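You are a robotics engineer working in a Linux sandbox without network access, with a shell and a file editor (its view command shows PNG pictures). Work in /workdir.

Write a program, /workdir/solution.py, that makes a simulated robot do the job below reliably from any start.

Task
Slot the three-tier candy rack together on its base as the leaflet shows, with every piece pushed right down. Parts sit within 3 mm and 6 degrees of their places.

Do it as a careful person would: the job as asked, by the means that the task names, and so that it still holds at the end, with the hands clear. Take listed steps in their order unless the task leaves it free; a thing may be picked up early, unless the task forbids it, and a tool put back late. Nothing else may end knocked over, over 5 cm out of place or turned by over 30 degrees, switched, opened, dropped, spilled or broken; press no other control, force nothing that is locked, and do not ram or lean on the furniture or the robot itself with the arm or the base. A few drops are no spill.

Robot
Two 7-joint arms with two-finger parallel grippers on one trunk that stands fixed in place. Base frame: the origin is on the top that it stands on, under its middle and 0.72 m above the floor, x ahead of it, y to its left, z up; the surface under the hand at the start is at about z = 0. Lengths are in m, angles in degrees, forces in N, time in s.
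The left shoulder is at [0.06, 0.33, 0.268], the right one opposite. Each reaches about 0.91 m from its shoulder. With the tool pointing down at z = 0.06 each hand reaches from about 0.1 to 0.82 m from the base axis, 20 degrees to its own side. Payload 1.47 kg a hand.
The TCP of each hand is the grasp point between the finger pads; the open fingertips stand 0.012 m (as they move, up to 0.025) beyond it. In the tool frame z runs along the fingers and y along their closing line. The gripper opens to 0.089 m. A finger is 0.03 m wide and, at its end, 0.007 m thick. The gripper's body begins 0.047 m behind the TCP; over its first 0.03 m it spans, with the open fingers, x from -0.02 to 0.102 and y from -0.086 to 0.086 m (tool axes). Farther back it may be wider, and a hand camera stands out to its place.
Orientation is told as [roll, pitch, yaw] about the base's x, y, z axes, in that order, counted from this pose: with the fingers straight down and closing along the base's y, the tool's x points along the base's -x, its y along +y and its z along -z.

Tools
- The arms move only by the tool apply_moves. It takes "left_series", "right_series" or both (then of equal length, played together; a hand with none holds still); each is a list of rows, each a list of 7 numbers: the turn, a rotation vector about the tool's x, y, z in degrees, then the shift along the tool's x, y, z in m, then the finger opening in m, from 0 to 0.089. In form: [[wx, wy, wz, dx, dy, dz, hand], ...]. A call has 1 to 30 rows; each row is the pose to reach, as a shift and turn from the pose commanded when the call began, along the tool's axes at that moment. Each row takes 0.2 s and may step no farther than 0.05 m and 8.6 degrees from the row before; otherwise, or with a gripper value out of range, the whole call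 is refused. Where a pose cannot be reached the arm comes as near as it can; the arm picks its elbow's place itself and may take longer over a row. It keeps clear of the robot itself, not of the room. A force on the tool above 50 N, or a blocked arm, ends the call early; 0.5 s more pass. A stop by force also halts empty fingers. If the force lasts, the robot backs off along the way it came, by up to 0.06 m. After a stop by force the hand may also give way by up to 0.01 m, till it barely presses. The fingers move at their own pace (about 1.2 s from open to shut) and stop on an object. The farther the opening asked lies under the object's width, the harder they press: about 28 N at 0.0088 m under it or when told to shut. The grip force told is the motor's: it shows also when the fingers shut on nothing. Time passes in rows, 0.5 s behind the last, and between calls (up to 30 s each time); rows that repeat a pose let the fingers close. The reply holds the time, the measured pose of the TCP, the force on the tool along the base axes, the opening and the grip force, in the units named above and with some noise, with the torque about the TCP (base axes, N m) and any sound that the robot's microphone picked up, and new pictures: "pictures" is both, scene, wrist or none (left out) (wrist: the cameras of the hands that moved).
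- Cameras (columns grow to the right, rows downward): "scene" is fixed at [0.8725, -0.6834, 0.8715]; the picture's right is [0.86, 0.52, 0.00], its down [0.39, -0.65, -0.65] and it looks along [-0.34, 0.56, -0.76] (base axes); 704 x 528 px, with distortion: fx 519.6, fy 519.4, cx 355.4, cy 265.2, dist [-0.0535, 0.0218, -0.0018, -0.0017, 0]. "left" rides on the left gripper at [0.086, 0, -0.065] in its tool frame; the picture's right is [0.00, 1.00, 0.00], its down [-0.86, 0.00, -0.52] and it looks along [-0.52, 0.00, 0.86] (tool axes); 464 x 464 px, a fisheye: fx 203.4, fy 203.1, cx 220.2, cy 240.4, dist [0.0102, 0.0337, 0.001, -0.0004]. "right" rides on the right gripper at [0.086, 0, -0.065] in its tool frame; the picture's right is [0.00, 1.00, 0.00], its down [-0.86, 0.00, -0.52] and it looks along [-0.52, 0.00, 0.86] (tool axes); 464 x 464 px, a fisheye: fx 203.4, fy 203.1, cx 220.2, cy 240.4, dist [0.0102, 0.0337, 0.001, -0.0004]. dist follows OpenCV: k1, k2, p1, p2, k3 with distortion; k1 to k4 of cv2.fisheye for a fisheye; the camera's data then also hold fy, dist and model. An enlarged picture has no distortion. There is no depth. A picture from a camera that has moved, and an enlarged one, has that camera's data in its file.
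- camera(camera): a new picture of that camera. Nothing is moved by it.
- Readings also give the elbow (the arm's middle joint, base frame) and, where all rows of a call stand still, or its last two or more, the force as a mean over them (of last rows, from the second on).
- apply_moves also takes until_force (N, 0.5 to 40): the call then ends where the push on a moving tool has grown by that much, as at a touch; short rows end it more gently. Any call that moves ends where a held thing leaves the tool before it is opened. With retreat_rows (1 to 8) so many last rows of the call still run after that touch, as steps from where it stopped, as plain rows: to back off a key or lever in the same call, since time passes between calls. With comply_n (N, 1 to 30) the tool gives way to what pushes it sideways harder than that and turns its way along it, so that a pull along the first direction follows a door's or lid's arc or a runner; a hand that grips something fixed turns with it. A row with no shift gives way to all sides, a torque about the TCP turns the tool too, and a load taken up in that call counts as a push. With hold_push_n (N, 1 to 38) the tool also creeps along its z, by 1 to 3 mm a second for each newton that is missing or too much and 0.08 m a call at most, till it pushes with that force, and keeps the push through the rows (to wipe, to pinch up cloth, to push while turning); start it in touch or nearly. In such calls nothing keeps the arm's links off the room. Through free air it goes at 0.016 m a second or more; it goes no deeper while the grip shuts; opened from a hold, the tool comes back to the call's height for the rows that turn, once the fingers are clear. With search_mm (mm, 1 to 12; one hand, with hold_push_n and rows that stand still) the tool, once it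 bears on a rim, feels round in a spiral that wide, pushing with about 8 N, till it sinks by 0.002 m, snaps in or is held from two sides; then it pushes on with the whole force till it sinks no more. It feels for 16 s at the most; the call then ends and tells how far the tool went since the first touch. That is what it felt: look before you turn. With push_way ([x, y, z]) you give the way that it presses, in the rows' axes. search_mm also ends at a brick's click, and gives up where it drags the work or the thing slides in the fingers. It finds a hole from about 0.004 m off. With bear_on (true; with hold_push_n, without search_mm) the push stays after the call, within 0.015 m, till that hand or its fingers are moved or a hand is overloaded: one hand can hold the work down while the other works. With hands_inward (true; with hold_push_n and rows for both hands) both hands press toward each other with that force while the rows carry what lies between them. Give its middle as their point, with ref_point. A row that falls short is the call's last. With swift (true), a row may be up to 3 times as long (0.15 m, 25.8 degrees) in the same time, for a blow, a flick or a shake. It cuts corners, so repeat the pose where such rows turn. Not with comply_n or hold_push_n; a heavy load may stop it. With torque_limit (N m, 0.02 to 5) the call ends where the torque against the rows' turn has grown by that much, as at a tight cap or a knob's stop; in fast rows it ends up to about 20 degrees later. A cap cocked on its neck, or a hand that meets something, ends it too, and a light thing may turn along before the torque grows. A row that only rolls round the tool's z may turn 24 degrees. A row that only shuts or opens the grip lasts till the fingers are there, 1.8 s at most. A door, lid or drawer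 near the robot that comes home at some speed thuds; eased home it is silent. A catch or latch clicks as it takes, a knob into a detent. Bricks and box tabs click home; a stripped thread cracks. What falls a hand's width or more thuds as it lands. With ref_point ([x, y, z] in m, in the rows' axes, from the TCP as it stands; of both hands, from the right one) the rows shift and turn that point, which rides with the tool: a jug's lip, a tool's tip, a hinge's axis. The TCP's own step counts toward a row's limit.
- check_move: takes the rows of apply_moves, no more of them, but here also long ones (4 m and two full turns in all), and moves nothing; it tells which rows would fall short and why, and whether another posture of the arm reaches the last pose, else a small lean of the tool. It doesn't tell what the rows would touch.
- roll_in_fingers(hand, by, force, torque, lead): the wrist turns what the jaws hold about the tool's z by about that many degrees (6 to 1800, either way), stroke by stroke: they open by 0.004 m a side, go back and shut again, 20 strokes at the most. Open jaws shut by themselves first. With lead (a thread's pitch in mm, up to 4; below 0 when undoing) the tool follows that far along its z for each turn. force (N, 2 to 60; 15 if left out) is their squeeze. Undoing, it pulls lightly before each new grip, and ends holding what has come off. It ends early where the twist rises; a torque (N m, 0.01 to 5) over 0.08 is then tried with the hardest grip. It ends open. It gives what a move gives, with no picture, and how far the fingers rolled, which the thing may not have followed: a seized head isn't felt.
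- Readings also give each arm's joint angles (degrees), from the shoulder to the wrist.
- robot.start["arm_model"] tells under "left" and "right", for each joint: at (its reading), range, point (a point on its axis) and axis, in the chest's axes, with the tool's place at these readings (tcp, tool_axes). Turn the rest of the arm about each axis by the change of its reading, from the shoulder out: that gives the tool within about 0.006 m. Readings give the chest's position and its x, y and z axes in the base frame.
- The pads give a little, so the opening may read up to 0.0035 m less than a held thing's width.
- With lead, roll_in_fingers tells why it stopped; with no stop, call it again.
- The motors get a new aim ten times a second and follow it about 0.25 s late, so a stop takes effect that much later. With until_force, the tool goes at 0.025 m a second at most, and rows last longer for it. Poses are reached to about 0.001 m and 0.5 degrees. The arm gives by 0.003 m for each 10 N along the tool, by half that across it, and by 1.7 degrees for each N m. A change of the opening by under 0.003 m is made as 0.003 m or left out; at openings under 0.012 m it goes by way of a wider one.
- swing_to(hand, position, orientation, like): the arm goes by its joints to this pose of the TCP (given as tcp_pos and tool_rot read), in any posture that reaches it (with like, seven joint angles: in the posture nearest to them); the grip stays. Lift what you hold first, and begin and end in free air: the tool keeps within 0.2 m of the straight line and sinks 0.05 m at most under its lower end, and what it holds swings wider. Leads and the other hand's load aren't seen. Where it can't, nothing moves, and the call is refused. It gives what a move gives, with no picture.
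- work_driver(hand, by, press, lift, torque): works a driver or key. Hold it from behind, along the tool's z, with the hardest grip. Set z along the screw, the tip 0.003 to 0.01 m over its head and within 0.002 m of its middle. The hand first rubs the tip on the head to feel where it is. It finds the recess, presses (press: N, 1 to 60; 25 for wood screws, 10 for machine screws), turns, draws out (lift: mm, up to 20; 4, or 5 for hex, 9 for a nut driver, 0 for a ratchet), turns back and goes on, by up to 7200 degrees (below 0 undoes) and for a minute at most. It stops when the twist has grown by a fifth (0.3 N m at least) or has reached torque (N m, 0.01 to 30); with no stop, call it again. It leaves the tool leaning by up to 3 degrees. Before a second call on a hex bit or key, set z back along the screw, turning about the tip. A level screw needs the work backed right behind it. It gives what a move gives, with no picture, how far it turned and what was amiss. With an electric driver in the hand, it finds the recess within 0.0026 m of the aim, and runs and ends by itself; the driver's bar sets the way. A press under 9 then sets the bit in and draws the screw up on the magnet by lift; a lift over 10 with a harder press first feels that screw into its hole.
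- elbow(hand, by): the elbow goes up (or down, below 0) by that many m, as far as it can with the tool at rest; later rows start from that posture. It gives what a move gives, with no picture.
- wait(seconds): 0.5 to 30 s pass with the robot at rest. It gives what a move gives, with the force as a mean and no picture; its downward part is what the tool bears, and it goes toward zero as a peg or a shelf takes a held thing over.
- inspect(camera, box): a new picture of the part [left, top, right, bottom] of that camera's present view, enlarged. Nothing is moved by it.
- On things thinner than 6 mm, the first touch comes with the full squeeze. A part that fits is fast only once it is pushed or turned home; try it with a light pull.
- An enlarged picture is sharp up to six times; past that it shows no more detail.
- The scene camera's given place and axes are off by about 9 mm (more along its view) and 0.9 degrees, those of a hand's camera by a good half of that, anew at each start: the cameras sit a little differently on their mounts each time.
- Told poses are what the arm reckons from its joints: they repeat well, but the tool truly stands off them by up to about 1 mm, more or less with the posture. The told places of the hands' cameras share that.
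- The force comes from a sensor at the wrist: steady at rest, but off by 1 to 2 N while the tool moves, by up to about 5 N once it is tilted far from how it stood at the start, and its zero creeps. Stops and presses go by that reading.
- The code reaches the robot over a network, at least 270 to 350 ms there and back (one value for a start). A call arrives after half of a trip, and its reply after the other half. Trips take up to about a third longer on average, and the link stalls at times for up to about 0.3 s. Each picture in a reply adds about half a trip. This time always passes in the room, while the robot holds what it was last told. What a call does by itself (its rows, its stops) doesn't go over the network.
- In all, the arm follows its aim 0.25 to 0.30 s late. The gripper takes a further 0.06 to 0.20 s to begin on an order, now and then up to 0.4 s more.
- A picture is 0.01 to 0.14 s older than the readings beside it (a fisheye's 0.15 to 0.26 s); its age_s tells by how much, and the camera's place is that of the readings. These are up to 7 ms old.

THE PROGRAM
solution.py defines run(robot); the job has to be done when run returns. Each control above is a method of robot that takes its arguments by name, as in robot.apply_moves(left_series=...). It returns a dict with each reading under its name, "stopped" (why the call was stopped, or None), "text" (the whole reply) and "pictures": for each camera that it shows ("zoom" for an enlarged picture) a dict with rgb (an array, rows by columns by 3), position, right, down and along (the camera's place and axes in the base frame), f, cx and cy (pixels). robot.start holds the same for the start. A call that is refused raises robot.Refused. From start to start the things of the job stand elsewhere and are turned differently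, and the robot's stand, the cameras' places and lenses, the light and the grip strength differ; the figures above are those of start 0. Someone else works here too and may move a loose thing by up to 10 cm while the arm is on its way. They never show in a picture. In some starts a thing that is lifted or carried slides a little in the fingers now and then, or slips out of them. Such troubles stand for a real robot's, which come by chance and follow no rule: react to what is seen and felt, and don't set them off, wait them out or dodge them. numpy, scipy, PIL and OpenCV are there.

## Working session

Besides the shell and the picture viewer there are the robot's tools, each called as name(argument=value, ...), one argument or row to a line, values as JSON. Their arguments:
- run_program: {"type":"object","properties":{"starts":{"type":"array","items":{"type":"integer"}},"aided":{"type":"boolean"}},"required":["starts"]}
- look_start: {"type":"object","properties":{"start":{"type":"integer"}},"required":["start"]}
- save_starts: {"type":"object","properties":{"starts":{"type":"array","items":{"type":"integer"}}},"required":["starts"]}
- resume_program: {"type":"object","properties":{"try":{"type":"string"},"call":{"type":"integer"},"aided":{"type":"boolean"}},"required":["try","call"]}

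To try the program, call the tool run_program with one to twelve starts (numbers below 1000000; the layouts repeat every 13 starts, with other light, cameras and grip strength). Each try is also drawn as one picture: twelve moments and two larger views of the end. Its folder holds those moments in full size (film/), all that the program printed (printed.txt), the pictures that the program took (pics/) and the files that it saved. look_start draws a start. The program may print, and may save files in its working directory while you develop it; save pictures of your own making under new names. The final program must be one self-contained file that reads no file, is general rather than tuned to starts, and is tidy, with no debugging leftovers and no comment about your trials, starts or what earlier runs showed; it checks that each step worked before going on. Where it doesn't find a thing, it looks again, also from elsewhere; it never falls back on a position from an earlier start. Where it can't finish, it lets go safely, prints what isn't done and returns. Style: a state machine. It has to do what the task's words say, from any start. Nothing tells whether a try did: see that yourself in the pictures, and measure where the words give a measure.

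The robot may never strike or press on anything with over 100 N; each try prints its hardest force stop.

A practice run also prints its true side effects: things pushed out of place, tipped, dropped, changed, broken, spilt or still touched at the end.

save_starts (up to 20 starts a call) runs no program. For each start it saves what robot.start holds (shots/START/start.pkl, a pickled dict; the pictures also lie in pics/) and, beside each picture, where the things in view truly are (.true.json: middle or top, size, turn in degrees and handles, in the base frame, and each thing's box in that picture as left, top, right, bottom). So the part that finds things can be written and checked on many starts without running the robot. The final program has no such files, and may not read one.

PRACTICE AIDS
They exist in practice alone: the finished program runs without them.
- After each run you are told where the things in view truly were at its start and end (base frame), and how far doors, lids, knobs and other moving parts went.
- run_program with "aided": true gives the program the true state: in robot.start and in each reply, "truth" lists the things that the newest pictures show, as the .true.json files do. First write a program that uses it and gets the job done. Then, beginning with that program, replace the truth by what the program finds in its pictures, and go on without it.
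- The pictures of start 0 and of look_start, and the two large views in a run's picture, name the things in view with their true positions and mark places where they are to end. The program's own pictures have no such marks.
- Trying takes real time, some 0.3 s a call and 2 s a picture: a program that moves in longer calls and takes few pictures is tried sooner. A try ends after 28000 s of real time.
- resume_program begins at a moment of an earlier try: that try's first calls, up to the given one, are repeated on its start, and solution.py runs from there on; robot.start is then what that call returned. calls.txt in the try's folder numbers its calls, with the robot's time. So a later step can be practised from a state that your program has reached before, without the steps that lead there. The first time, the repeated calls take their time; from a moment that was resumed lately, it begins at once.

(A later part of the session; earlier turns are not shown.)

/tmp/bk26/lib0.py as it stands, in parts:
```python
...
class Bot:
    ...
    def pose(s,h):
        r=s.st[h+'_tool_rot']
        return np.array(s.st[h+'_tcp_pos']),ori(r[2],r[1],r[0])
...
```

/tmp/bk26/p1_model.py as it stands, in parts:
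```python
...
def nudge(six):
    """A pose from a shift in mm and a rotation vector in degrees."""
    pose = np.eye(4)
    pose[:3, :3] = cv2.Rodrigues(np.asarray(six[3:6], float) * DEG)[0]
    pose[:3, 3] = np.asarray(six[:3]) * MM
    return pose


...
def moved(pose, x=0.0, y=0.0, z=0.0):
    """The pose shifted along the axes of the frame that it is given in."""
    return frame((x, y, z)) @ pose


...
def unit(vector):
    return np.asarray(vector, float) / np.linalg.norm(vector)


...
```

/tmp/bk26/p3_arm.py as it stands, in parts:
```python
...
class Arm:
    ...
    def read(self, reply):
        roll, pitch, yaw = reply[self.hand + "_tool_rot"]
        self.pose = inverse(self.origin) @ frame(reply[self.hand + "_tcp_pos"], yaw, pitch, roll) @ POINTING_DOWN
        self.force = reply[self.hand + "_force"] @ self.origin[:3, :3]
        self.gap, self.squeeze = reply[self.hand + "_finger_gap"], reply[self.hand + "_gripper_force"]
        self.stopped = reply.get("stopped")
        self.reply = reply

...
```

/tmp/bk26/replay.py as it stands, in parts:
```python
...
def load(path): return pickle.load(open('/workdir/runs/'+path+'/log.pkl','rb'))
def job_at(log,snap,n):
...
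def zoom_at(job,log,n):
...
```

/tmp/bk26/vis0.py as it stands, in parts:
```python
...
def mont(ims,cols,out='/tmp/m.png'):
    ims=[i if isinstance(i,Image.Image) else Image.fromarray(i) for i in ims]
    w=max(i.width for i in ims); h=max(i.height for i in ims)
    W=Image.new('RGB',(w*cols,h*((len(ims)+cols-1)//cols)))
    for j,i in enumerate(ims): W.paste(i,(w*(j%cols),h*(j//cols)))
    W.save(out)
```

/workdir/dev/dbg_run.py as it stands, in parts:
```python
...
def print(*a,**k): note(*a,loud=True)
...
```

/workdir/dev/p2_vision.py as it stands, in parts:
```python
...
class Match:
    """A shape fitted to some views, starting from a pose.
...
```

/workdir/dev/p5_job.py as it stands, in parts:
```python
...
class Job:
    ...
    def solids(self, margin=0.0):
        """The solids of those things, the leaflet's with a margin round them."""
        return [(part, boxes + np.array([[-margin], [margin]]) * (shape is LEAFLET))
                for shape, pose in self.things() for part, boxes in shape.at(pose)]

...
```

```bash
cd /workdir/dev; sed -n 672,740p p5_job.py; cat t70.py; cat ed.py; cat dbg.py | head -40; ls ../runs | tail -30; du -sh ../runs; df -h /workdir | tail -1
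```

```text
        return self.approach

    def put_down(self):
        """Lay the piece flat on a free part of the board or the table, where it can be gripped anew."""
        arm = self.arm
        places = [tool((x, y, 0.06), yaw) for x, y in ((0.08, 0.3), (-0.28, -0.05)) for yaw in range(0, 360, 45)]
        pose = min(places, key=lambda place: arm.chain.strain([place]) + tightness(
            clearance(arm.solids(moved(place, z=-0.03)), self.solids(margin=0.02)) / 5))
        self.travel(arm, pose)
        arm.move((pose, 0.03))
        self.touch_down()
        return self.find

    def transport(self):
        """Carry the piece over its place, no higher than it has to go."""
        arm, obstacles = self.arm, self.solids()
        self.drift = np.eye(4)
        end = self.tool_for(*self.hover())
        for height in np.arange(max(arm.aim[2, 3], end[2, 3] + 0.02), 0.6, 0.015):
            up, over = (arm.within_reach(at_height(pose, height)) for pose in (arm.aim, end))
            path = [between(up, over, part) for part in np.linspace(0, 1, 15)]
            if all(clearance(arm.solids(pose), obstacles) > 0.025 for pose in path):
                break
        if arm.chain.strain(path[::2]) < np.inf and up[2, 2] < -0.6:
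            arm.move((up, 0.03), (up, 0.03), (over, 0.035))
        else:
            self.travel(arm, over)
        self.watch()
        self.measure(arm.move((over, 0.03), look=True))
        return self.align

    def align(self):
        """Hold the piece just above its slots and measure it there until it is in line."""
        arm = self.arm
        for _ in range(4):
            hover = self.tool_for(*self.hover())
            level = arm.within_reach(at_height(hover, max(hover[2, 3] + 0.015, arm.aim[2, 3])))
            clear = at_height(hover, min(level[2, 3], hover[2, 3] + 0.06))
            arm.move((level, 0.01), (clear, 0.025), (moved(hover, z=0.015), 0.015))
            self.measure(arm.move((hover, 0.005), until_force=6, look=True))
            if np.abs(as_nudge(inverse(arm.aim) @ self.tool_for(*self.hover()))).max() < 1.5:
                break
        return self.insert

    def insert(self):
        """Lower the piece into its slots, giving way sideways, and push it down onto its seat."""
        piece, arm = self.piece, self.arm
        aside, lift = self.hover()
        if piece.passes is not None:
            arm.move((self.tool_for(aside, lift - 0.002), 0.004), (self.tool_for(aside, lift - 0.014), 0.004), until_force=6)
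            if arm.stopped:
                raise Trouble("it meets the rack on its way down")
            aside, lift = piece.passes[2], lift - 0.01
        arm.move((self.tool_for(aside, lift - 0.004), 0.004))
        arm.move((self.tool_for(aside, -0.01), 0.0022), until_force=10, comply_n=1.5)
        if abs(self.above_seat()) > 0.0025:
            self.measure(arm.move(look=True))
        if piece.kind.entry / 2 < self.above_seat() < piece.kind.entry + 0.003:
            arm.move(hold_push_n=10, search_mm=3, push_way=(-arm.aim[2, :3]).tolist())
            arm.aim = arm.pose
        if self.above_seat() > piece.kind.entry / 2:
            raise Trouble(f"it stops {self.above_seat() / MM:.0f} mm above its seat")
        return self.release

    def release(self):
        """Let go, draw back and check in the pictures that the piece sits in its place."""
        piece, arm = self.piece, self.arm
        arm.let_go(0.006)
        piece.pose, piece.loose = piece.goal, True
# last-view support of loose recognitions
exec(open('replay.py').read())
ims=[]
for run in sys.argv[1:]:
    log,states,ms=load(run); seen=set()
    for st in states:
        if st['name'] not in('find','approach','hand_over') or st['piece']==14: continue
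        ns=[n for n in range(st['n0'],st['n1']) if log[n][0]=='inspect' and log[n][2]['camera']!='scene']
        if not ns: continue
        n=ns[-1]; job=job_at(log,st,n); p=job.piece; v=zoom_at(job,log,n)
        s=Sighting(v,p.shape,lambda x:inverse(v.pose)@p.pose@nudge(x),job.solids()); x=np.zeros(6); s.choose(x); s.search(1.5); s0=support([s],x)
        m=Match([v],p.shape,p.pose,(1,1,1,1,1,1),job.solids())
        rng=np.random.default_rng(0); rs=[]
        for k in range(6):
            x=np.r_[rng.normal(size=3)*12,rng.normal(size=3)*15]; s.choose(x); s.search(1.5); rs.append(support([s],x))
        nxt=states[states.index(st)+1]['name'] if 0 else ''
        print(run,n,st['name'],p.name,'LOST'*p.lost,'f %d'%v.data['f'],'seen %.2f'%m.seen,'support as is %.2f'%s0,'refit %.2f'%m.support,m.change.round(1).tolist(),'wrong %.2f max %.2f'%(np.mean(rs),max(rs)))
        key=(p.name,st['name'],*(p.pose[:3,3]/0.01).round())
        if s0<0.33 and key not in seen: seen.add(key); ims.append(draw([s],np.zeros(6),1,None,'%s %d'%(run,n)))
    del log
mont(ims[:12],4)
def sub(f,a,b,n=1):
    s=open('/workdir/dev/'+f).read(); assert s.count(a)>=1,(f,a); open('/workdir/dev/'+f,'w').write(s.replace(a,b,n))
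import pickle, glob, sys, time
from PIL import Image, ImageDraw
np.set_printoptions(precision=2,suppress=True,linewidth=170)
def mont(ims,cols,out='/tmp/m.png'):
    ims=[i if isinstance(i,Image.Image) else Image.fromarray(i) for i in ims]
    w=max(i.width for i in ims); h=max(i.height for i in ims)
    W=Image.new('RGB',(w*cols,h*((len(ims)+cols-1)//cols)))
    for j,i in enumerate(ims): W.paste(i,(w*(j%cols),h*(j//cols)))
    W.save(out)
def draw(ss,x,k=2,crop=None,text=''):
    v=ss[0].view
    im=Image.fromarray(cv2.resize(v.data['rgb'],None,fx=k,fy=k,interpolation=cv2.INTER_CUBIC)); d=ImageDraw.Draw(im)
    for s in ss:
        if s.view is not v: continue
        s.choose(x); s.search(1.5)
        if not len(s.points): continue
        ok=(s.weight>0.15*s.share)&(np.abs(s.misses(x))<0.8)
        for p,o in zip((s.pixels+.5)*k-.5,ok): d.rectangle([p[0]-.4,p[1]-.4,p[0]+.6,p[1]+.6],fill=(0,255,255) if o else (255,0,0))
    if crop: im=im.crop([c*k for c in crop])
    ImageDraw.Draw(im).text((3,3),text,fill='yellow')
    return im
def toolpose(r,h):
    a=r[h+'_tool_rot']; return tool(r[h+'_tcp_pos'],0)*1 if 0 else frame(r[h+'_tcp_pos'],a[2],a[1],a[0])@POINTING_DOWN
def load8(path='../runs/008_start0/log.pkl'):
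    L=pickle.load(open(path,'rb')); out=[]; st={}
    for t,r in L:
        st.update({k:v for k,v in r.items() if k!='pictures'})
        if r.get('pictures'):
            h,p=list(r['pictures'].items())[0]; v=View(p); v.tag=t; v.hand=h; v.tool=toolpose(st,h); v.gap=st[h+'_finger_gap']; v.hiders=[(v.tool,gripper_boxes(v.gap))]; v.truth=st.get('truth'); out.append(v)
    return out
MOUNT=np.eye(4); _a=np.radians(31.2)
MOUNT[:3,:3]=np.array([[0,1,0],[-np.cos(_a),0,-np.sin(_a)],[-np.sin(_a),0,np.cos(_a)]]).T; MOUNT[:3,3]=(0.086,0,-0.065)
def P(u,v,z,yaw): return frame((u*MM,v*MM,z*MM),yaw)
def load8c():
    V=load8(); cal=pickle.load(open('cal8.pkl','rb')); J0=frame((0.535,-0.055,0.029))
    for v in V:
        x,off=cal[v.hand]; v.told[:3,3]-=off; v.pose=v.told@nudge(x[:6]); v.J=J0@nudge(x[6:]); v.tool=v.told@inverse(MOUNT); v.hiders=[(v.tool,gripper_boxes(v.gap))]
    return V
def wire(im,view,pose,boxes,k=1,col='red'):
    d=ImageDraw.Draw(im)
024_start106
024_start107
024_start108
024_start109
025_start106
025_start109
026_start106
026_start109
026_start110
026_start111
026_start112
026_start114
027_start120
027_start121
027_start122
027_start123
027_start124
027_start125
027_start126
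027_start127
028_start120
028_start121
028_start124
028_start125
028_start126
028_start127
028_start128
028_start129
028_start130
028_start139
19G	../runs
/dev/vda        252G   23G   60G  28% /
```

View /tmp/m.png

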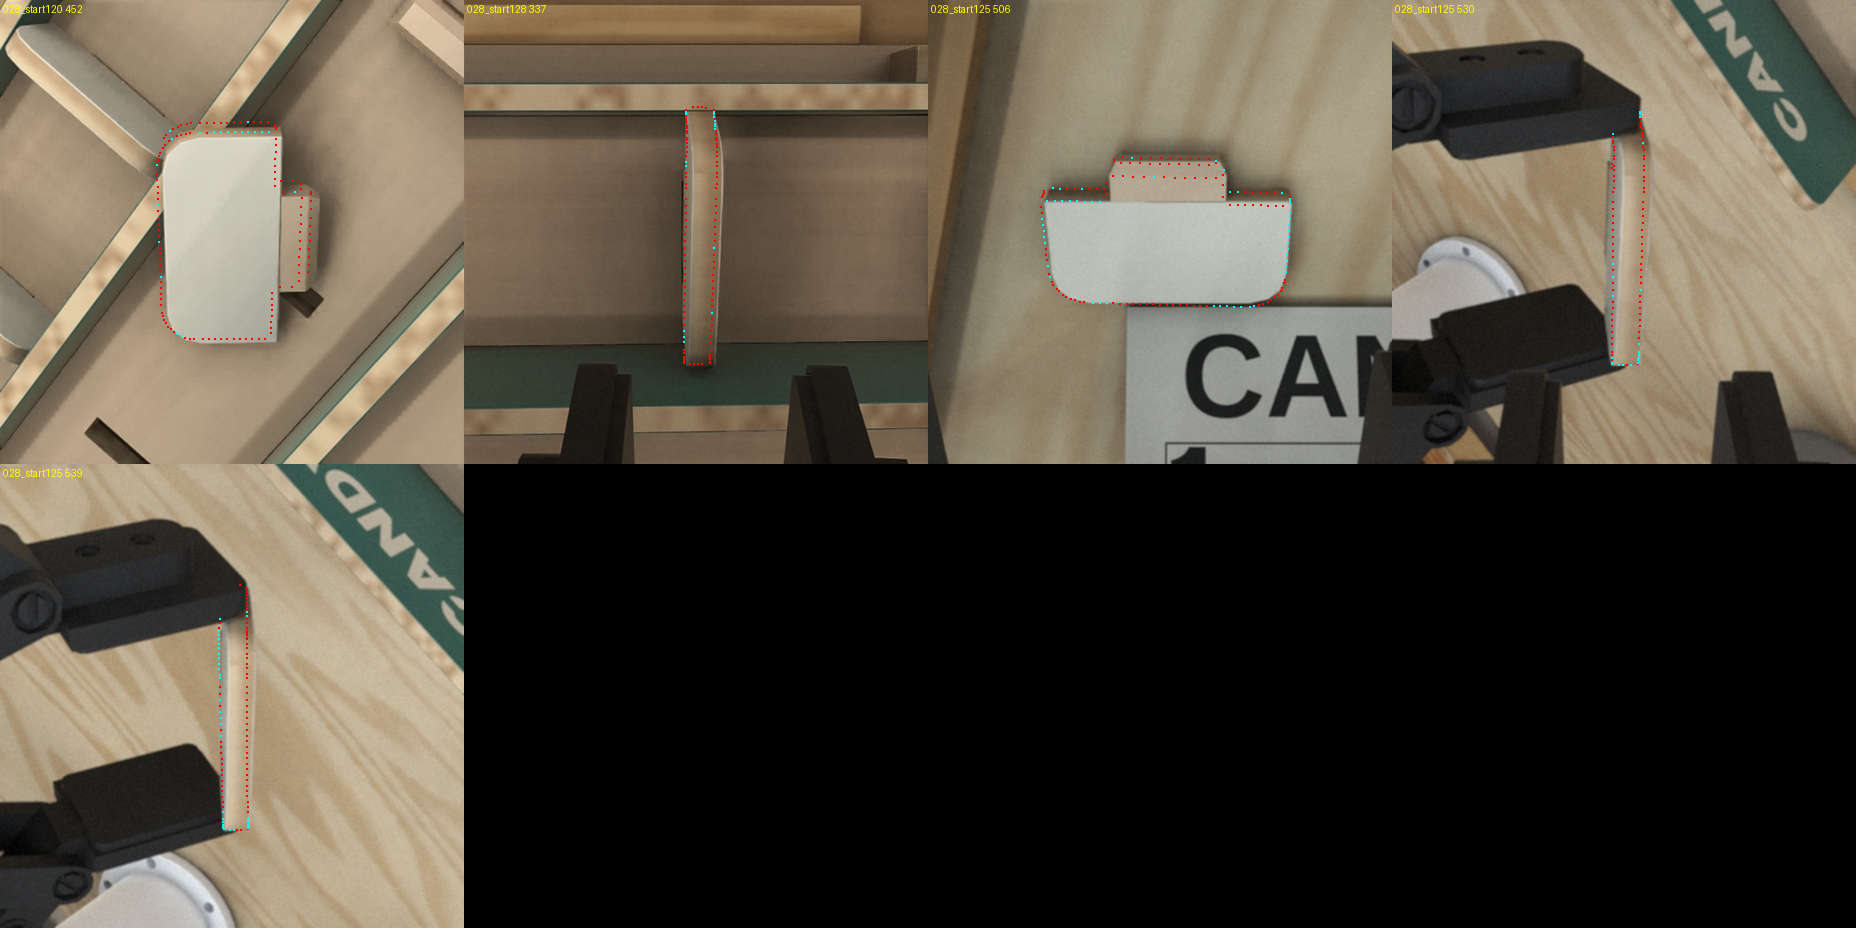

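```bash
cd /workdir/dev; cat > t70.py <<'E'
# last-view support of loose recognitions
exec(open('replay.py').read())
for run in sys.argv[1:]:
    log,states,ms=load(run); seen=set()
    for st in states:
        if st['name'] not in('find','approach','hand_over') or st['piece']==14: continue
        ns=[n for n in range(st['n0'],st['n1']) if log[n][0]=='inspect' and log[n][2]['camera']!='scene']
        if not ns: continue
        n=ns[-1]; job=job_at(log,st,n); p=job.piece; v=zoom_at(job,log,n)
        key=(p.name,st['name'],*(p.pose[:3,3]/0.01).round())
        if key in seen: continue
        seen.add(key)
        def M(pose): return Match([v],p.shape,pose,(1.5,)*6,job.solids(),reaches=(10,6,4,2.5,1.5,1.5))
        m=M(p.pose)
        rng=np.random.default_rng(0); rs=[]
        for k in range(8):
            d=unit(np.cross(v.pose[:3,2],rng.normal(size=3)))*0.015
            rs.append(M(moved(p.pose,*d)@nudge([0,0,0,*rng.normal(size=3)*12])).support)
        print(run,n,st['name'],p.name,'LOST'*p.lost,'f %d'%v.data['f'],'seen %.2f'%m.seen,'refit %.2f'%m.support,m.change.round(1).tolist(),'wrong %.2f max %.2f'%(np.mean(rs),max(rs)))
    del log
E
ls ../runs/*/log.pkl | sed 's/.*runs.//;s/.log.pkl//' | tr '\n' ' '; timeout 550 python t70.py 028_start120 028_start125 028_start126 028_start127 028_start128 028_start130
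```

```text
004_start0 005_start0 006_start0 008_start0 010_start1 010_start2 010_start3 010_start4 010_start5 010_start6 011_start1 011_start3 012_start1 012_start3 013_start0 013_start10 013_start11 013_start12 013_start13 013_start14 013_start2 013_start4 013_start5 013_start6 013_start7 013_start9 014_start0 014_start1 014_start8 014_start9 015_start0 016_start0 017_start0 017_start1 017_start8 017_start9 018_start15 018_start16 018_start17 018_start18 018_start19 018_start20 018_start21 018_start22 018_start23 018_start24 018_start25 018_start26 019_start27 019_start28 019_start34 019_start35 020_start27 020_start28 020_start29 020_start30 020_start31 020_start32 020_start47 020_start48 021_start33 021_start36 021_start37 021_start38 021_start60 021_start61 021_start73 022_start39 022_start40 022_start41 022_start42 022_start43 022_start44 022_start45 022_start46 022_start49 022_start50 022_start51 023_start43 023_start44 023_start46 023_start49 023_start53 023_start54 023_start58 025_start106 025_start109 026_start106 026_start109 026_start110 026_start111 026_start112 026_start114 027_start120 027_start121 027_start122 027_start123 027_start124 027_start125 027_start126 028_start120 028_start125 028_start126 028_start127 028_start128 028_start130 028_start120 269 find header  f 340 seen 0.29 refit 0.89 [-0.9, -0.1, -1.3, 0.1, -0.1, 0.0] wrong 0.22 max 0.32
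028_start120 271 approach header  f 248 seen 0.29 refit 0.84 [-0.3, -0.1, -1.2, 0.2, -0.8, -0.3] wrong 0.26 max 0.39
028_start120 349 find divider 1  f 1132 seen 0.42 refit 0.78 [1.2, 0.4, -0.1, 0.1, 0.0, -0.0] wrong 0.07 max 0.13
028_start120 351 approach divider 1  f 804 seen 0.37 refit 0.91 [-0.2, 0.8, -0.3, 0.1, -0.0, 0.1] wrong 0.07 max 0.12
028_start120 364 hand_over divider 1  f 1084 seen 0.29 refit 0.86 [-0.6, -0.0, 0.0, -0.0, -0.1, 0.0] wrong 0.22 max 0.29
028_start120 366 approach divider 1  f 822 seen 0.27 refit 0.69 [-0.9, 0.3, -0.7, -0.1, -0.1, 0.5] wrong 0.20 max 0.30
028_start120 452 find divider 3 LOST f 1151 seen 0.49 refit 0.59 [0.4, 0.3, -1.2, -0.1, 0.2, 1.2] wrong 0.09 max 0.16
028_start125 351 find divider 1  f 1023 seen 0.49 refit 0.71 [0.1, 0.1, 0.0, -0.4, 0.0, 0.1] wrong 0.20 max 0.34
028_start125 353 approach divider 1  f 765 seen 0.49 refit 0.75 [0.2, 0.3, -0.0, -0.3, -0.1, 0.2] wrong 0.17 max 0.32
028_start125 368 find divider 1  f 1023 seen 0.52 refit 0.65 [0.0, 0.0, 0.0, 0.0, -0.0, 0.1] wrong 0.07 max 0.13
028_start125 370 approach divider 1  f 758 seen 0.53 refit 0.77 [0.1, 0.9, 0.6, -1.0, 0.1, -0.1] wrong 0.08 max 0.13
028_start125 392 hand_over divider 1  f 1063 seen 0.39 refit 0.73 [-1.6, -0.3, 0.4, -0.5, -0.4, -0.2] wrong 0.22 max 0.33
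028_start125 394 approach divider 1  f 813 seen 0.36 refit 0.79 [-1.3, -0.0, 0.6, -1.3, 0.2, -0.3] wrong 0.25 max 0.35
028_start125 504 find divider 4  f 1052 seen 0.51 refit 0.67 [-1.0, 3.0, 1.1, 1.4, -0.1, 0.2] wrong 0.08 max 0.15
028_start125 506 approach divider 4  f 794 seen 0.52 refit 0.65 [-0.2, 2.6, 0.8, 1.4, -0.1, -1.9] wrong 0.07 max 0.14
028_start125 517 approach divider 4  f 822 seen 0.51 refit 0.63 [0.1, 0.5, 0.2, 0.4, 0.1, -0.1] wrong 0.05 max 0.10
028_start125 528 hand_over divider 4  f 1072 seen 0.37 refit 0.36 [0.2, 0.2, 0.1, 0.5, 0.0, 0.0] wrong 0.18 max 0.25
028_start125 530 approach divider 4  f 805 seen 0.35 refit 0.66 [1.0, -0.7, -1.4, -3.3, 0.4, -2.0] wrong 0.20 max 0.29
028_start125 633 find divider 5  f 1023 seen 0.51 refit 0.72 [0.6, -1.6, 0.6, -0.8, 0.1, 0.2] wrong 0.09 max 0.14
028_start125 635 approach divider 5  f 758 seen 0.51 refit 0.77 [0.2, -1.2, 0.6, -0.9, -0.0, -0.1] wrong 0.10 max 0.17
028_start125 646 hand_over divider 5  f 1063 seen 0.35 refit 0.68 [-0.7, -0.1, -0.1, -0.1, -0.1, -0.0] wrong 0.18 max 0.26
028_start125 648 approach divider 5  f 805 seen 0.33 refit 0.66 [-0.2, -0.2, -0.3, -0.5, -0.1, -0.0] wrong 0.24 max 0.37
028_start126 128 find right side  f 343 seen 0.33 refit 0.97 [0.5, 0.4, -0.4, 0.2, -0.2, -0.0] wrong 0.30 max 0.36
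028_start126 130 approach right side  f 248 seen 0.29 refit 0.92 [-0.2, -0.1, -0.2, 0.0, 0.0, -0.1] wrong 0.27 max 0.36
028_start126 255 find lip 1  f 357 seen 0.32 refit 0.83 [-0.3, -0.3, -0.6, 0.3, -0.1, -0.2] wrong 0.29 max 0.51
028_start126 257 approach lip 1  f 262 seen 0.31 refit 0.84 [-0.2, -0.1, -0.3, 0.1, -0.1, -0.2] wrong 0.27 max 0.36
028_start126 365 find header  f 334 seen 0.48 refit 0.81 [-0.5, 0.2, 0.6, 0.1, -0.0, -0.2] wrong 0.21 max 0.30
028_start126 367 approach header  f 162 seen 0.47 refit 0.74 [0.4, 0.4, 0.3, 0.2, -0.1, 0.1] wrong 0.32 max 0.53
028_start126 380 hand_over header  f 342 seen 0.29 refit 0.94 [0.7, -0.1, -0.7, -0.3, 1.2, -0.3] wrong 0.42 max 0.49
028_start126 382 approach header  f 251 seen 0.29 refit 0.86 [-0.4, -0.0, -0.3, -0.2, -0.5, -0.3] wrong 0.42 max 0.47
028_start126 560 find divider 4  f 1060 seen 0.39 refit 0.80 [-0.8, -0.3, 0.8, -0.9, -0.3, -0.4] wrong 0.16 max 0.50
028_start126 562 approach divider 4  f 803 seen 0.39 refit 0.84 [-0.3, 0.1, 3.0, -0.1, -0.1, 0.1] wrong 0.14 max 0.49
028_start126 615 find divider 5  f 1069 seen 0.42 refit 0.67 [0.2, 0.2, 0.4, 0.1, 0.0, 0.4] wrong 0.11 max 0.28
028_start126 617 approach divider 5  f 803 seen 0.38 refit 0.66 [0.5, -0.4, 0.0, 0.2, 0.1, 0.3] wrong 0.07 max 0.17
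028_start126 631 find divider 5  f 1059 seen 0.52 refit 0.78 [0.0, -0.0, 0.0, 0.0, -0.0, -0.1] wrong 0.05 max 0.11
028_start126 633 approach divider 5  f 793 seen 0.53 refit 0.74 [0.1, 1.7, -1.1, -1.3, 0.6, 1.0] wrong 0.04 max 0.10
028_start126 666 find divider 5  f 1050 seen 0.51 refit 0.75 [-0.0, 1.0, 0.5, -0.3, -0.0, -0.0] wrong 0.09 max 0.12
028_start126 668 approach divider 5  f 789 seen 0.52 refit 0.80 [-0.1, -0.2, -0.1, -0.1, -0.0, -0.0] wrong 0.09 max 0.14
028_start126 707 find divider 5  f 1060 seen 0.51 refit 0.77 [-0.0, -0.7, 0.3, -0.3, 0.1, 0.3] wrong 0.06 max 0.09
028_start126 709 approach divider 5  f 794 seen 0.52 refit 0.74 [0.0, -0.2, 0.5, -0.5, -0.1, -0.0] wrong 0.05 max 0.09
028_start126 720 hand_over divider 5  f 1083 seen 0.35 refit 0.89 [-0.1, -0.1, 1.0, -0.2, 0.0, 0.1] wrong 0.20 max 0.33
028_start126 722 approach divider 5  f 822 seen 0.34 refit 0.90 [-0.2, -0.2, 0.0, -0.4, 0.0, 0.0] wrong 0.23 max 0.33
028_start127 271 find header  f 314 seen 0.61 refit 0.85 [0.1, -0.4, 0.4, 0.0, 0.0, -0.1] wrong 0.18 max 0.39
028_start127 273 approach header  f 161 seen 0.60 refit 0.84 [-0.0, -0.3, 0.2, 0.0, -0.2, -0.2] wrong 0.22 max 0.43
028_start127 290 hand_over header  f 342 seen 0.29 refit 0.32 [-0.3, -0.0, -0.1, 0.1, -0.3, 0.3] wrong 0.29 max 0.38
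028_start127 298 hand_over header  f 392 seen 0.29 refit 0.51 [-0.2, -0.2, 0.1, 0.2, -0.2, -0.4] wrong 0.27 max 0.32
028_start127 300 approach header  f 290 seen 0.30 refit 0.38 [-0.3, -0.4, -0.7, 0.6, 1.0, 0.3] wrong 0.32 max 0.41
028_start127 313 hand_over header  f 297 seen 0.30 refit 0.47 [0.0, 0.4, -0.1, 0.2, 0.1, -0.2] wrong 0.25 max 0.32
028_start127 315 approach header  f 198 seen 0.27 refit 0.29 [0.1, 0.1, 0.2, 0.1, -0.1, 0.1] wrong 0.31 max 0.43
028_start127 329 hand_over header  f 334 seen 0.41 refit 0.32 [0.3, 0.7, -0.1, 0.6, 0.4, -0.3] wrong 0.29 max 0.49
028_start127 341 hand_over header  f 359 seen 0.30 refit 0.61 [0.0, -0.6, 0.1, 0.9, 0.0, 0.0] wrong 0.35 max 0.45
028_start127 343 approach header  f 267 seen 0.29 refit 0.86 [-1.9, -0.1, 1.0, -0.5, -1.1, -0.7] wrong 0.33 max 0.41
028_start127 591 find divider 1 LOST f 1078 seen 0.40 refit 0.18 [-0.0, 0.0, 0.0, 0.4, 0.0, -0.6] wrong 0.11 max 0.16
028_start127 696 approach divider 1  f 870 seen 0.40 refit 0.33 [1.5, -0.0, -0.3, -0.1, 0.1, -0.1] wrong 0.19 max 0.24
028_start127 824 find divider 1 LOST f 991 seen 0.49 refit 0.05 [0.6, -0.0, 0.1, 0.2, 0.2, -0.1] wrong 0.05 max 0.07
028_start128 335 find divider 1  f 1081 seen 0.40 refit 0.59 [-0.1, 0.1, 2.1, -0.1, 0.5, 0.1] wrong 0.19 max 0.38
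028_start128 337 approach divider 1  f 789 seen 0.39 refit 0.52 [0.3, -0.0, 0.4, 0.9, 0.2, -0.0] wrong 0.14 max 0.34
028_start130 332 find divider 1  f 1094 seen 0.40 refit 0.63 [-0.8, 0.0, 0.5, 0.1, -0.2, -0.1] wrong 0.12 max 0.21
028_start130 334 approach divider 1  f 837 seen 0.39 refit 0.96 [-1.1, 0.2, 3.1, 0.3, -0.1, 0.0] wrong 0.11 max 0.29
028_start130 419 find divider 3  f 1094 seen 0.40 refit 0.86 [0.2, -0.1, 0.8, -0.1, -0.3, 0.0] wrong 0.15 max 0.39
028_start130 421 approach divider 3  f 837 seen 0.39 refit 0.95 [1.2, -0.0, 3.6, 0.0, 0.2, 0.0] wrong 0.16 max 0.50
028_start130 487 find divider 4  f 1080 seen 0.52 refit 0.68 [-0.7, -0.8, -0.4, 0.6, 0.1, -0.4] wrong 0.07 max 0.15
028_start130 489 approach divider 4  f 821 seen 0.54 refit 0.68 [0.0, -0.4, -0.0, -0.6, -0.2, 0.6] wrong 0.10 max 0.19
028_start130 500 hand_over divider 4  f 1094 seen 0.35 refit 0.66 [-0.8, -0.1, 0.2, -0.2, -0.1, 0.0] wrong 0.22 max 0.60
028_start130 502 approach divider 4  f 836 seen 0.33 refit 0.74 [-0.8, 0.1, -0.1, 0.4, -0.3, 0.0] wrong 0.20 max 0.51
028_start130 565 find divider 5  f 1106 seen 0.39 refit 0.61 [0.2, -0.0, 0.9, -0.0, -0.4, -0.0] wrong 0.08 max 0.18
028_start130 567 approach divider 5  f 853 seen 0.38 refit 0.62 [0.0, 0.0, 0.4, 0.2, 0.4, -0.0] wrong 0.05 max 0.12
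```

```bash
cd /workdir/dev; grep -n -v "placed\|measure " ../runs/028_start127/notes.txt | awk '/header/{p=1} p' | head -90 | cut -c1-230
```

```text
197:      match header [-0.5  0.1 -0.3 -0.  -0.  -0.1] err [0.6 0.9 0.7 0.5 0.4 0.1] sup 0.93 slots 0.00 seen 0.29
198:238 find header 610.6 r [ -26.1 -300.5  -15.3] [ 0.  0. 90.]  true-est [0.1 0.5 0.3] tilt 0 grip 2 w6 direct cpu 0.3
199:      match header [ 0.4 -0.1 -0.1  0.  -0.  -0.1] err [0.4 0.4 0.5 0.2 0.2 0.1] sup 0.90 slots 0.00 seen 0.29
200:242 approach header 613.1 r [ -26.  -300.1  -15.5] [ 0.  0. 90.]  true-est [0.  0.1 0.5] tilt 0 grip 2 w6 direct cpu 0.1
201:243 grasp header 618.8 at [-299.7  -67.6  -91.7   -0.1   -0.1    0.1] F [0.  0.4 0.9] true-est [-0.5 -0.2  1.3] tilt 0 cpu 0.0
202:245 lift header 623.2 at [-299.9  -66.9   58.2   -0.1   -0.1    0.2] F [ 0.7  0.2 -0.4] true-est [ 0.2 -0.1  1.4] tilt 0 cpu 0.0
203:   TEXT 248 transport header heard: thud
204:   DROP 248 transport header tool at [-79.9 -66.6 262.5]
205:247 transport header 627.5 at [-66.1 -13.   78.7   0.    0.   -0.3] F [0.4 0.3 1.1] true-est [-132.1  -73.9 -227.1] tilt 84 cpu 0.1
206:header: it slipped out of the fingers
207:249 recover header 629.4  cpu 0.0
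208:250 choose header 629.4  cpu 0.0
209:250 find header 629.4 r [-80.  -66.1 154.1] [ 0.  0. 90.] LOST true-est [-132.1  -73.9 -227.1] tilt 84 grip 2 w6 direct cpu 0.0
215:250 search header 661.9 r [-266.3 -128.5  -23.3] [84. -1. 78.] loose true-est [-0.1  0.4  0.4] tilt 84 cpu 83.0
216:268 choose header 661.9  cpu 0.0
217:      match header [ 0.4  0.6  0.7 -0.1  0.   0.2] err [0.1 0.1 0.  0.1 0.  0.1] sup 0.78 slots 0.00 seen 0.61
218:268 find header 699.5 r [-265.6 -128.3  -22.6] [84. -2. 78.] loose true-est [-0.8  0.2 -0.3] tilt 84 grip 108 w15 INDIRECT cpu 1.2
219:      match header [ 0.1 -0.1  0.1  0.  -0.1 -0.1] err [0.1 0.1 0.  0.1 0.  0. ] sup 0.83 slots 0.00 seen 0.61
220:272 approach header 703.2 r [-265.5 -128.2  -22.7] [84. -2. 78.] loose true-est [-0.9  0.2 -0.2] tilt 84 grip 108 w15 INDIRECT cpu 0.5
221:274 grasp header 712.5 at [-128.2  172.6  -98.3   83.4  -10.3   -8.8] F [0.5 0.5 1.5] true-est [0.3 0.2 0. ] tilt 84 cpu 0.0
222:277 lift header 716.9 at [-129.   189.7   54.6   83.6  -10.2   -9. ] F [ 0.5  0.9 -0.1] true-est [ 0.3  0.1 -1.7] tilt 85 cpu 0.0
223:      match header [-0.2 -5.6  3.5 -3.4 -0.2  1.6] err [0.1 0.8 1.  0.4 0.2 0.2] sup 0.34 slots 0.00 seen 0.41
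224:      match header [-0.3 -0.9 -5.7  1.  -0.4 -0.1] err [0.3 0.8 2.5 0.2 0.6 0.2] sup 0.62 slots 0.00 seen 0.32
225:      match header [-0.3 -0.9 -5.8 -1.1 -0.5 -0.1] err [0.2 0.8 2.2 0.2 0.6 0.2] sup 0.66 slots 0.00 seen 0.31
226:      match header [ 0.6  1.1 -1.3  0.3 -1.1  0.2] err [0.2 0.5 1.5 0.2 0.3 0.1] sup 0.51 slots 0.00 seen 0.38
227:      match header [-0.  -0.2 -3.  -0.7  2.4 -0.8] err [0.3 0.8 2.9 3.  1.7 0.5] sup 0.67 slots 0.00 seen 0.24
228:      match header [ 0.   1.   2.9 -0.4  0.8  1.4] err [0.2 0.6 1.8 0.2 0.3 0.1] sup 0.46 slots 0.00 seen 0.42
229:      match header [ 0.5  1.3  0.2  0.4 -0.7 -0.1] err [0.2 0.8 2.6 0.2 0.5 0.2] sup 0.52 slots 0.00 seen 0.33
230:      match header [-0.1 -0.1  4.2  0.4  0.7  1.6] err [0.2 0.7 2.3 0.3 0.8 0.2] sup 0.33 slots 0.00 seen 0.42
231:      match header [0.3 1.3 2.8 1.4 0.5 0.8] err [0.2 0.6 2.2 0.2 0.4 0.2] sup 0.41 slots 0.00 seen 0.41
232:      match header [ 1.1 -0.1  2.8  1.3  7.4 -1.9] err [0.2 0.2 0.6 2.  0.2 0.1] sup 0.44 slots 0.00 seen 0.31
233:      match header [ 0.6 -0.4  0.4  4.2  5.5 -1.5] err [0.2 0.2 0.6 0.2 0.3 0.1] sup 0.47 slots 0.00 seen 0.42
234:      match header [ 0.9 -0.   3.5  0.   7.  -1.3] err [0.4 0.3 1.3 3.7 0.6 0.3] sup 0.46 slots 0.00 seen 0.30
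235:      match header [ 0.1 -0.5 -3.2  0.   2.6 -0.1] err [0.4 0.5 3.6 3.9 2.4 0.3] sup 0.41 slots 0.00 seen 0.24
236:      match header [-0.4 -0.1 -6.5  1.  -1.5 -0.6] err [0.4 0.4 2.9 3.  0.6 0.1] sup 0.45 slots 0.00 seen 0.22
237:      match header [ 0.6 -1.6 -0.5  3.7  1.1  1.2] err [0.2 0.6 2.5 0.2 0.3 0.2] sup 0.30 slots 0.00 seen 0.33
238:      match header [ 0.4  0.7 -0.8  3.9  0.4  0.4] err [0.3 0.7 2.8 0.3 0.5 0.2] sup 0.38 slots 0.00 seen 0.39
239:      match header [ 0.5 -1.3  0.9  1.5  1.3  1.4] err [0.2 0.7 2.4 0.3 0.5 0.2] sup 0.35 slots 0.00 seen 0.38
240:      match header [ 0.5  1.3  0.6  1.3 -0.6 -0.1] err [0.3 0.7 2.7 0.3 0.6 0.2] sup 0.47 slots 0.00 seen 0.31
241:      match header [ 0.3  3.3 10.9  5.9  4.6 -1.1] err [0.2 0.3 1.7 0.2 0.3 0.1] sup 0.32 slots 0.00 seen 0.43
242:      match header [-0.1 -2.6 -4.4 -1.1  1.7 -0.2] err [0.2 0.6 1.8 0.3 0.3 0.2] sup 0.39 slots 0.00 seen 0.31
243:      match header [ 0.1 -0.6 -3.7  0.2  2.2  0.1] err [0.4 0.7 3.6 3.8 2.3 0.5] sup 0.41 slots 0.00 seen 0.23
244:      match header [ 0.1 -0.3  4.3  3.5 -1.1  1.6] err [0.2 0.5 2.1 0.2 0.4 0.1] sup 0.38 slots 0.00 seen 0.39
245:      match header [ 0.1 -0.1 -3.4  0.2  1.9  0.4] err [0.4 0.2 1.4 2.4 0.8 0.1] sup 0.53 slots 0.00 seen 0.26
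246:      match header [ 0.4  1.8  4.6  8.   4.7 -2.3] err [0.2 0.2 0.7 0.2 0.3 0.1] sup 0.43 slots 0.00 seen 0.46
247:      match header [ 1.6  2.5  5.6  0.9  8.7 -3.1] err [0.2 0.2 0.6 0.2 0.2 0.1] sup 0.48 slots 0.00 seen 0.37
248:      match header [ 0.8 -0.3 -0.7  5.6  3.6 -1.1] err [0.2 0.5 1.8 0.3 0.3 0.1] sup 0.52 slots 0.00 seen 0.36
249:      match header [  1.2   6.6 -12.3   1.9  -0.    1.9] err [0.3 0.4 0.8 0.2 0.4 0.1] sup 0.52 slots 0.00 seen 0.38
250:      match header [-0.   0.7 -1.6 -0.5 -3.4 -0.6] err [0.2 0.6 1.2 0.2 0.3 0.1] sup 0.56 slots 0.00 seen 0.43
251:      match header [ 1.2  2.7 -2.2  1.1  1.7  1.3] err [0.3 0.5 0.9 0.2 0.4 0.2] sup 0.43 slots 0.00 seen 0.43
252:      match header [ 0.6  1.4 -2.6  0.2  0.2  1. ] err [0.3 0.8 1.6 0.3 0.5 0.2] sup 0.37 slots 0.00 seen 0.39
253:      match header [ 0.3  1.1 -4.2  0.7 -0.3  1.1] err [0.2 0.7 1.5 0.2 0.5 0.2] sup 0.43 slots 0.00 seen 0.38
254:      match header [-0.3  0.7  2.7  1.6 -1.3 -0.7] err [0.5 0.6 1.  0.2 0.5 0.3] sup 0.50 slots 0.00 seen 0.48
255:      match header [ 1.   2.7 -2.6  1.7  1.1  1.1] err [0.3 0.8 1.4 0.3 0.4 0.2] sup 0.48 slots 0.00 seen 0.42
256:      match header [ 0.4  0.5 -2.7  0.6  0.4  1.5] err [0.2 0.7 1.4 0.3 0.5 0.2] sup 0.44 slots 0.00 seen 0.38
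257:      match header [ 0.  -1.3  0.2 -1.9 -2.6  0.4] err [0.2 0.5 1.2 0.2 0.2 0.1] sup 0.49 slots 0.00 seen 0.44
258:      match header [ 3.   0.9 -5.9  2.2  6.7  0.6] err [0.4 0.1 0.8 2.2 0.4 0.1] sup 0.57 slots 0.00 seen 0.32
259:      match header [ 0.8  0.3 -2.2  2.   1.6  0.6] err [0.4 0.2 1.3 1.8 0.7 0.1] sup 0.62 slots 0.00 seen 0.28
260:      match header [ 1.1  2.4 -3.1  1.6  1.5  0.5] err [0.4 0.8 1.5 0.3 0.5 0.2] sup 0.35 slots 0.00 seen 0.43
261:      match header [-0.1  1.7  2.2  0.  -1.1 -0.9] err [0.5 0.6 1.  0.2 0.4 0.2] sup 0.50 slots 0.00 seen 0.48
262:      match header [ 1.9 -2.4  3.9 -1.5  7.1  2.2] err [0.4 0.2 1.4 3.5 0.6 0.3] sup 0.54 slots 0.00 seen 0.33
263:      match header [ 1.   0.7 -3.   0.5  1.9  0.1] err [0.4 0.1 1.4 2.3 0.7 0.1] sup 0.62 slots 0.00 seen 0.27
264:      match header [-0.3  0.   1.5 -0.1 -1.9 -0.3] err [0.4 0.5 0.9 0.2 0.4 0.2] sup 0.55 slots 0.00 seen 0.48
265:      match header [ 4.6 -2.   2.   0.3 12.4  1.9] err [0.4 0.1 0.9 1.9 0.4 0.2] sup 0.54 slots 0.00 seen 0.34
266:      match header [ 0.1  0.7  1.  -0.7 -1.2 -0.2] err [0.5 0.6 1.1 0.2 0.5 0.3] sup 0.51 slots 0.00 seen 0.48
267:      match header [-0.2  0.6  1.8  2.2 -1.5 -0.5] err [0.6 0.7 1.1 0.2 0.5 0.3] sup 0.45 slots 0.00 seen 0.48
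268:      match header [-3.3 -4.   8.1 -0.6 -4.7 -2. ] err [0.6 0.8 1.2 0.3 0.6 0.3] sup 0.32 slots 0.00 seen 0.49
269:      match header [ 1.   0.9 -2.7 -0.1  2.2 -0.1] err [0.5 0.1 2.9 2.8 1.9 0.1] sup 0.62 slots 0.00 seen 0.25
270:      match header [-2.3 -2.5  4.8  0.9 -3.7 -1.1] err [0.3 0.5 0.8 0.2 0.3 0.2] sup 0.53 slots 0.00 seen 0.49
271:      match header [ 0.7  0.2 -1.8 -1.3 -0.5  1.2] err [0.4 0.5 1.  0.2 0.5 0.2] sup 0.53 slots 0.00 seen 0.46
272:      match header [-1.3 -2.8  2.7 -0.7 -4.  -0.4] err [0.2 0.4 0.7 0.2 0.3 0.2] sup 0.53 slots 0.00 seen 0.47
273:      match header [ 0.4 -0.1  2.4 -0.1  2.2  0.1] err [0.5 0.1 1.3 2.2 0.6 0.1] sup 0.61 slots 0.00 seen 0.29
274:      match header [-1.3 -3.6  5.6 -1.  -2.6 -0.1] err [0.3 0.6 1.2 0.2 0.5 0.2] sup 0.36 slots 0.00 seen 0.40
275:      match header [-1.  -2.6  4.3 -1.5 -2.   0.1] err [0.4 0.8 1.5 0.3 0.5 0.2] sup 0.37 slots 0.00 seen 0.40
276:      match header [-1.2 -4.5  6.2 -1.2 -1.7  0.6] err [0.3 0.7 1.3 0.2 0.4 0.2] sup 0.36 slots 0.00 seen 0.39
277:      match header [-1.1 -2.   3.5  0.5 -2.7 -1. ] err [0.3 0.7 1.2 0.2 0.5 0.2] sup 0.36 slots 0.00 seen 0.39
278:      match header [-1.2 -4.2  5.9 -1.9 -2.9  0.3] err [0.2 0.5 1.2 0.2 0.5 0.2] sup 0.33 slots 0.00 seen 0.39
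279:      match header [-1.2 -5.   5.8 -1.4 -3.2  0.8] err [0.2 0.6 1.2 0.3 0.4 0.2] sup 0.32 slots 0.00 seen 0.40
280:      match header [-1.2 -2.9  5.2 -1.6 -2.6  0.2] err [0.3 0.7 1.5 0.3 0.4 0.2] sup 0.32 slots 0.00 seen 0.40
281:      match header [-1.2 -2.5  3.7 -1.5 -3.6 -0.3] err [0.3 0.7 1.5 0.3 0.4 0.2] sup 0.38 slots 0.00 seen 0.41
282:      match header [-1.1 -3.4  2.3 -0.8 -3.4  1. ] err [0.2 0.9 2.1 0.3 0.3 0.2] sup 0.32 slots 0.00 seen 0.42
283:      match header [-1.   0.1  2.3 -0.2 -4.8 -0.9] err [0.4 0.4 2.9 3.8 2.  0.3] sup 0.38 slots 0.00 seen 0.22
284:      match header [-1.1 -3.9  3.8  1.1 -4.5 -0.2] err [0.2 0.7 1.4 0.3 0.3 0.2] sup 0.31 slots 0.00 seen 0.43
285:      match header [-0.6 -1.5  2.9 -0.3 -1.8  0.6] err [0.4 0.6 1.  0.2 0.5 0.3] sup 0.40 slots 0.00 seen 0.43
286:      match header [-0.7 -2.2  1.6 -2.3 -0.4  2.3] err [0.2 0.7 1.8 0.2 0.6 0.2] sup 0.37 slots 0.00 seen 0.38
287:      match header [-0.7  1.3 -5.   0.3 -5.6 -0.8] err [0.6 0.3 3.  3.9 0.4 0.2] sup 0.37 slots 0.00 seen 0.21
288:      match header [-0.7 -1.5  2.3  0.4 -2.3  0.3] err [0.4 1.  1.6 0.3 0.5 0.3] sup 0.39 slots 0.00 seen 0.42
289:      match header [-1.1 -2.8  1.5 -1.9 -3.3  1. ] err [0.2 0.6 1.7 0.3 0.3 0.2] sup 0.30 slots 0.00 seen 0.41
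290:      match header [ 0.3 -0.5  9.1  1.9  5.2  2.7] err [0.6 0.1 1.5 3.1 0.7 0.2] sup 0.76 slots 0.00 seen 0.29
291:      match header [-1.1 -4.8  5.9  0.8 -1.7  0.8] err [0.3 0.7 1.3 0.2 0.5 0.2] sup 0.36 slots 0.00 seen 0.40
```

```bash
cd /workdir/dev; grep -v "placed\|measure \|   match" ../runs/028_start127/notes.txt | awk '/277 lift header/{p=1} p' | head -32 | cut -c1-200; python - <<'E'
exec(open('replay.py').read())
log,states,ms=load('028_start127')
ims=[]
for n in range(279,345):
    pics=log[n][3].get('pictures') or {}
    for h,p in pics.items():
        im=Image.fromarray(p['rgb']); ImageDraw.Draw(im).text((3,3),'%d %s %s'%(n,h,log[n][1]),fill='yellow'); ims.append(im.resize((380,380)))
mont(ims[:20],5); print(len(ims))
E
```

```text
277 lift header 716.9 at [-129.   189.7   54.6   83.6  -10.2   -9. ] F [ 0.5  0.9 -0.1] true-est [ 0.3  0.1 -1.7] tilt 85 cpu 0.0
279 hand_over header 749.0 l [-99.   17.8 307.5] [  67.   -8. -175.] loose true-est [ 11.7 -22.6  16.2] tilt 42 grip 2 w6 direct cpu 8.7
header: the second hand does not see it
291 recover header 754.3 at [ 17.7   5.9 232.2  57.   50.3  87.6] F [ 0.5  0.8 -0.1] true-est [ 11.6 -21.5  16.1] tilt 42 cpu 0.0
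293 lift header 756.9 at [ 17.4   5.5 268.5  57.   50.3  87.5] F [ 0.7  1.5 -0.7] true-est [ 11.  -22.2  16.8] tilt 42 cpu 0.0
294 hand_over header 765.9 l [-120.8   16.7  309.6] [  63.  -11. -178.] loose true-est [  7.3 -24.7  12.4] tilt 41 grip 8 w6 direct cpu 2.3
299 approach header 769.0 l [-120.9   16.3  309.5] [  63.  -11. -178.] loose true-est [  7.7 -24.4  12.6] tilt 41 grip 8 w6 direct cpu 0.2
301 grasp header 779.0  cpu 17.8
header: the fingers missed it
305 recover header 786.1 at [ 15.9  28.  234.2  56.2  41.8  87.8] F [ 1.   1.3 -0.4] true-est [  7.6 -23.4  11.5] tilt 41 cpu 0.0
308 lift header 788.9 at [ 15.8  27.9 270.   56.1  41.9  87.8] F [ 0.6  1.1 -0.6] true-est [  7.5 -23.3  11.6] tilt 41 cpu 0.0
309 hand_over header 801.1 l [-76.   17.1 302.2] [  65.   -9. -180.] loose true-est [  3.4 -19.7  15.1] tilt 42 grip 14 w6 direct cpu 2.8
314 approach header 805.2 l [-76.3  17.1 302.3] [ 65.  -9. 180.] loose true-est [  3.  -19.8  15.2] tilt 42 grip 14 w6 direct cpu 0.2
316 grasp header 817.7  cpu 0.0
header: the fingers missed it
320 recover header 825.2 at [ 18.9 -17.2 228.   56.2  43.6  84.7] F [ 0.2  0.9 -0.3] true-est [  3.  -21.   12.9] tilt 42 cpu 0.0
323 lift header 828.0 at [ 18.3 -17.8 264.3  56.2  43.6  84.7] F [ 0.5  0.5 -0.3] true-est [  2.4 -20.5  12.6] tilt 42 cpu 0.0
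324 hand_over header 875.5 l [-88.6  27.7 333.7] [  66.   17. -168.] loose true-est [ -1.  -18.2  13.4] tilt 47 grip 0 w6 direct cpu 32.5
header: the second hand does not see it
330 recover header 882.0 at [ 27.8  -4.3 258.1  32.1  66.4  79.8] F [ 0.5  1.4 -0.1] true-est [ -0.9 -18.3  13.6] tilt 47 cpu 0.0
332 lift header 884.7 at [ 27.4  -4.6 294.3  32.2  66.4  79.7] F [ 0.3  1.  -0.7] true-est [ -1.2 -17.9  13.4] tilt 47 cpu 0.0
333 hand_over header 906.7 l [-118.     5.5  286.4] [ 56. -19. 168.] loose true-est [1.8 3.9 2.1] tilt 56 grip 4 w6 direct cpu 4.7
342 approach header 910.2 l [-116.7    5.7  286.2] [ 54. -18. 170.] loose true-est [2.  3.  0.9] tilt 56 grip 4 w6 direct cpu 0.2
344 grasp header 926.1 at [  5.8  23.8 210.6  57.2  24.2  81.5] F [0.7 0.8 0.5] true-est [2. 3. 1.] tilt 57 cpu 0.0
349 transport header 937.8 at [  0.9   2.  167.5   0.   -1.6  -0.1] F [0.3 0.3 0.3] true-est [ 0.  -0.4 -0.8] tilt 1 cpu 3.4
355 align header 948.2 at [-0.   1.4 43.5  0.2 -0.1 -0.1] F [ 0.5 -0.1  0.1] true-est [ 0.3  0.1 -0.9] tilt 0 cpu 3.7
359 insert header 962.1 at [-0.3 -0.6  0.6  0.2  0.  -0.1] F [0.1 0.8 0.8] true-est [ 0.2 -0.7 -1. ] tilt 0 cpu 0.0
362 release header 966.5  true-est [-0.  -1.  -0.4] tilt 0 cpu 1.8
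366 choose header 966.5  cpu 0.0
366 memorise divider 1 1020.6  cpu 1.0
396 find divider 1 1027.5 l [-129.3  208.2   -4.9] [ 0.  0. -1.]  true-est [-0.7 -0.2 -0.1] tilt 0 grip 7 w6 direct cpu 1.0
398 approach divider 1 1030.5 l [-130.6  208.3   -4.9] [0. 0. 0.]  true-est [ 0.6 -0.3 -0.1] tilt 0 grip 7 w6 direct cpu 0.1
24
```

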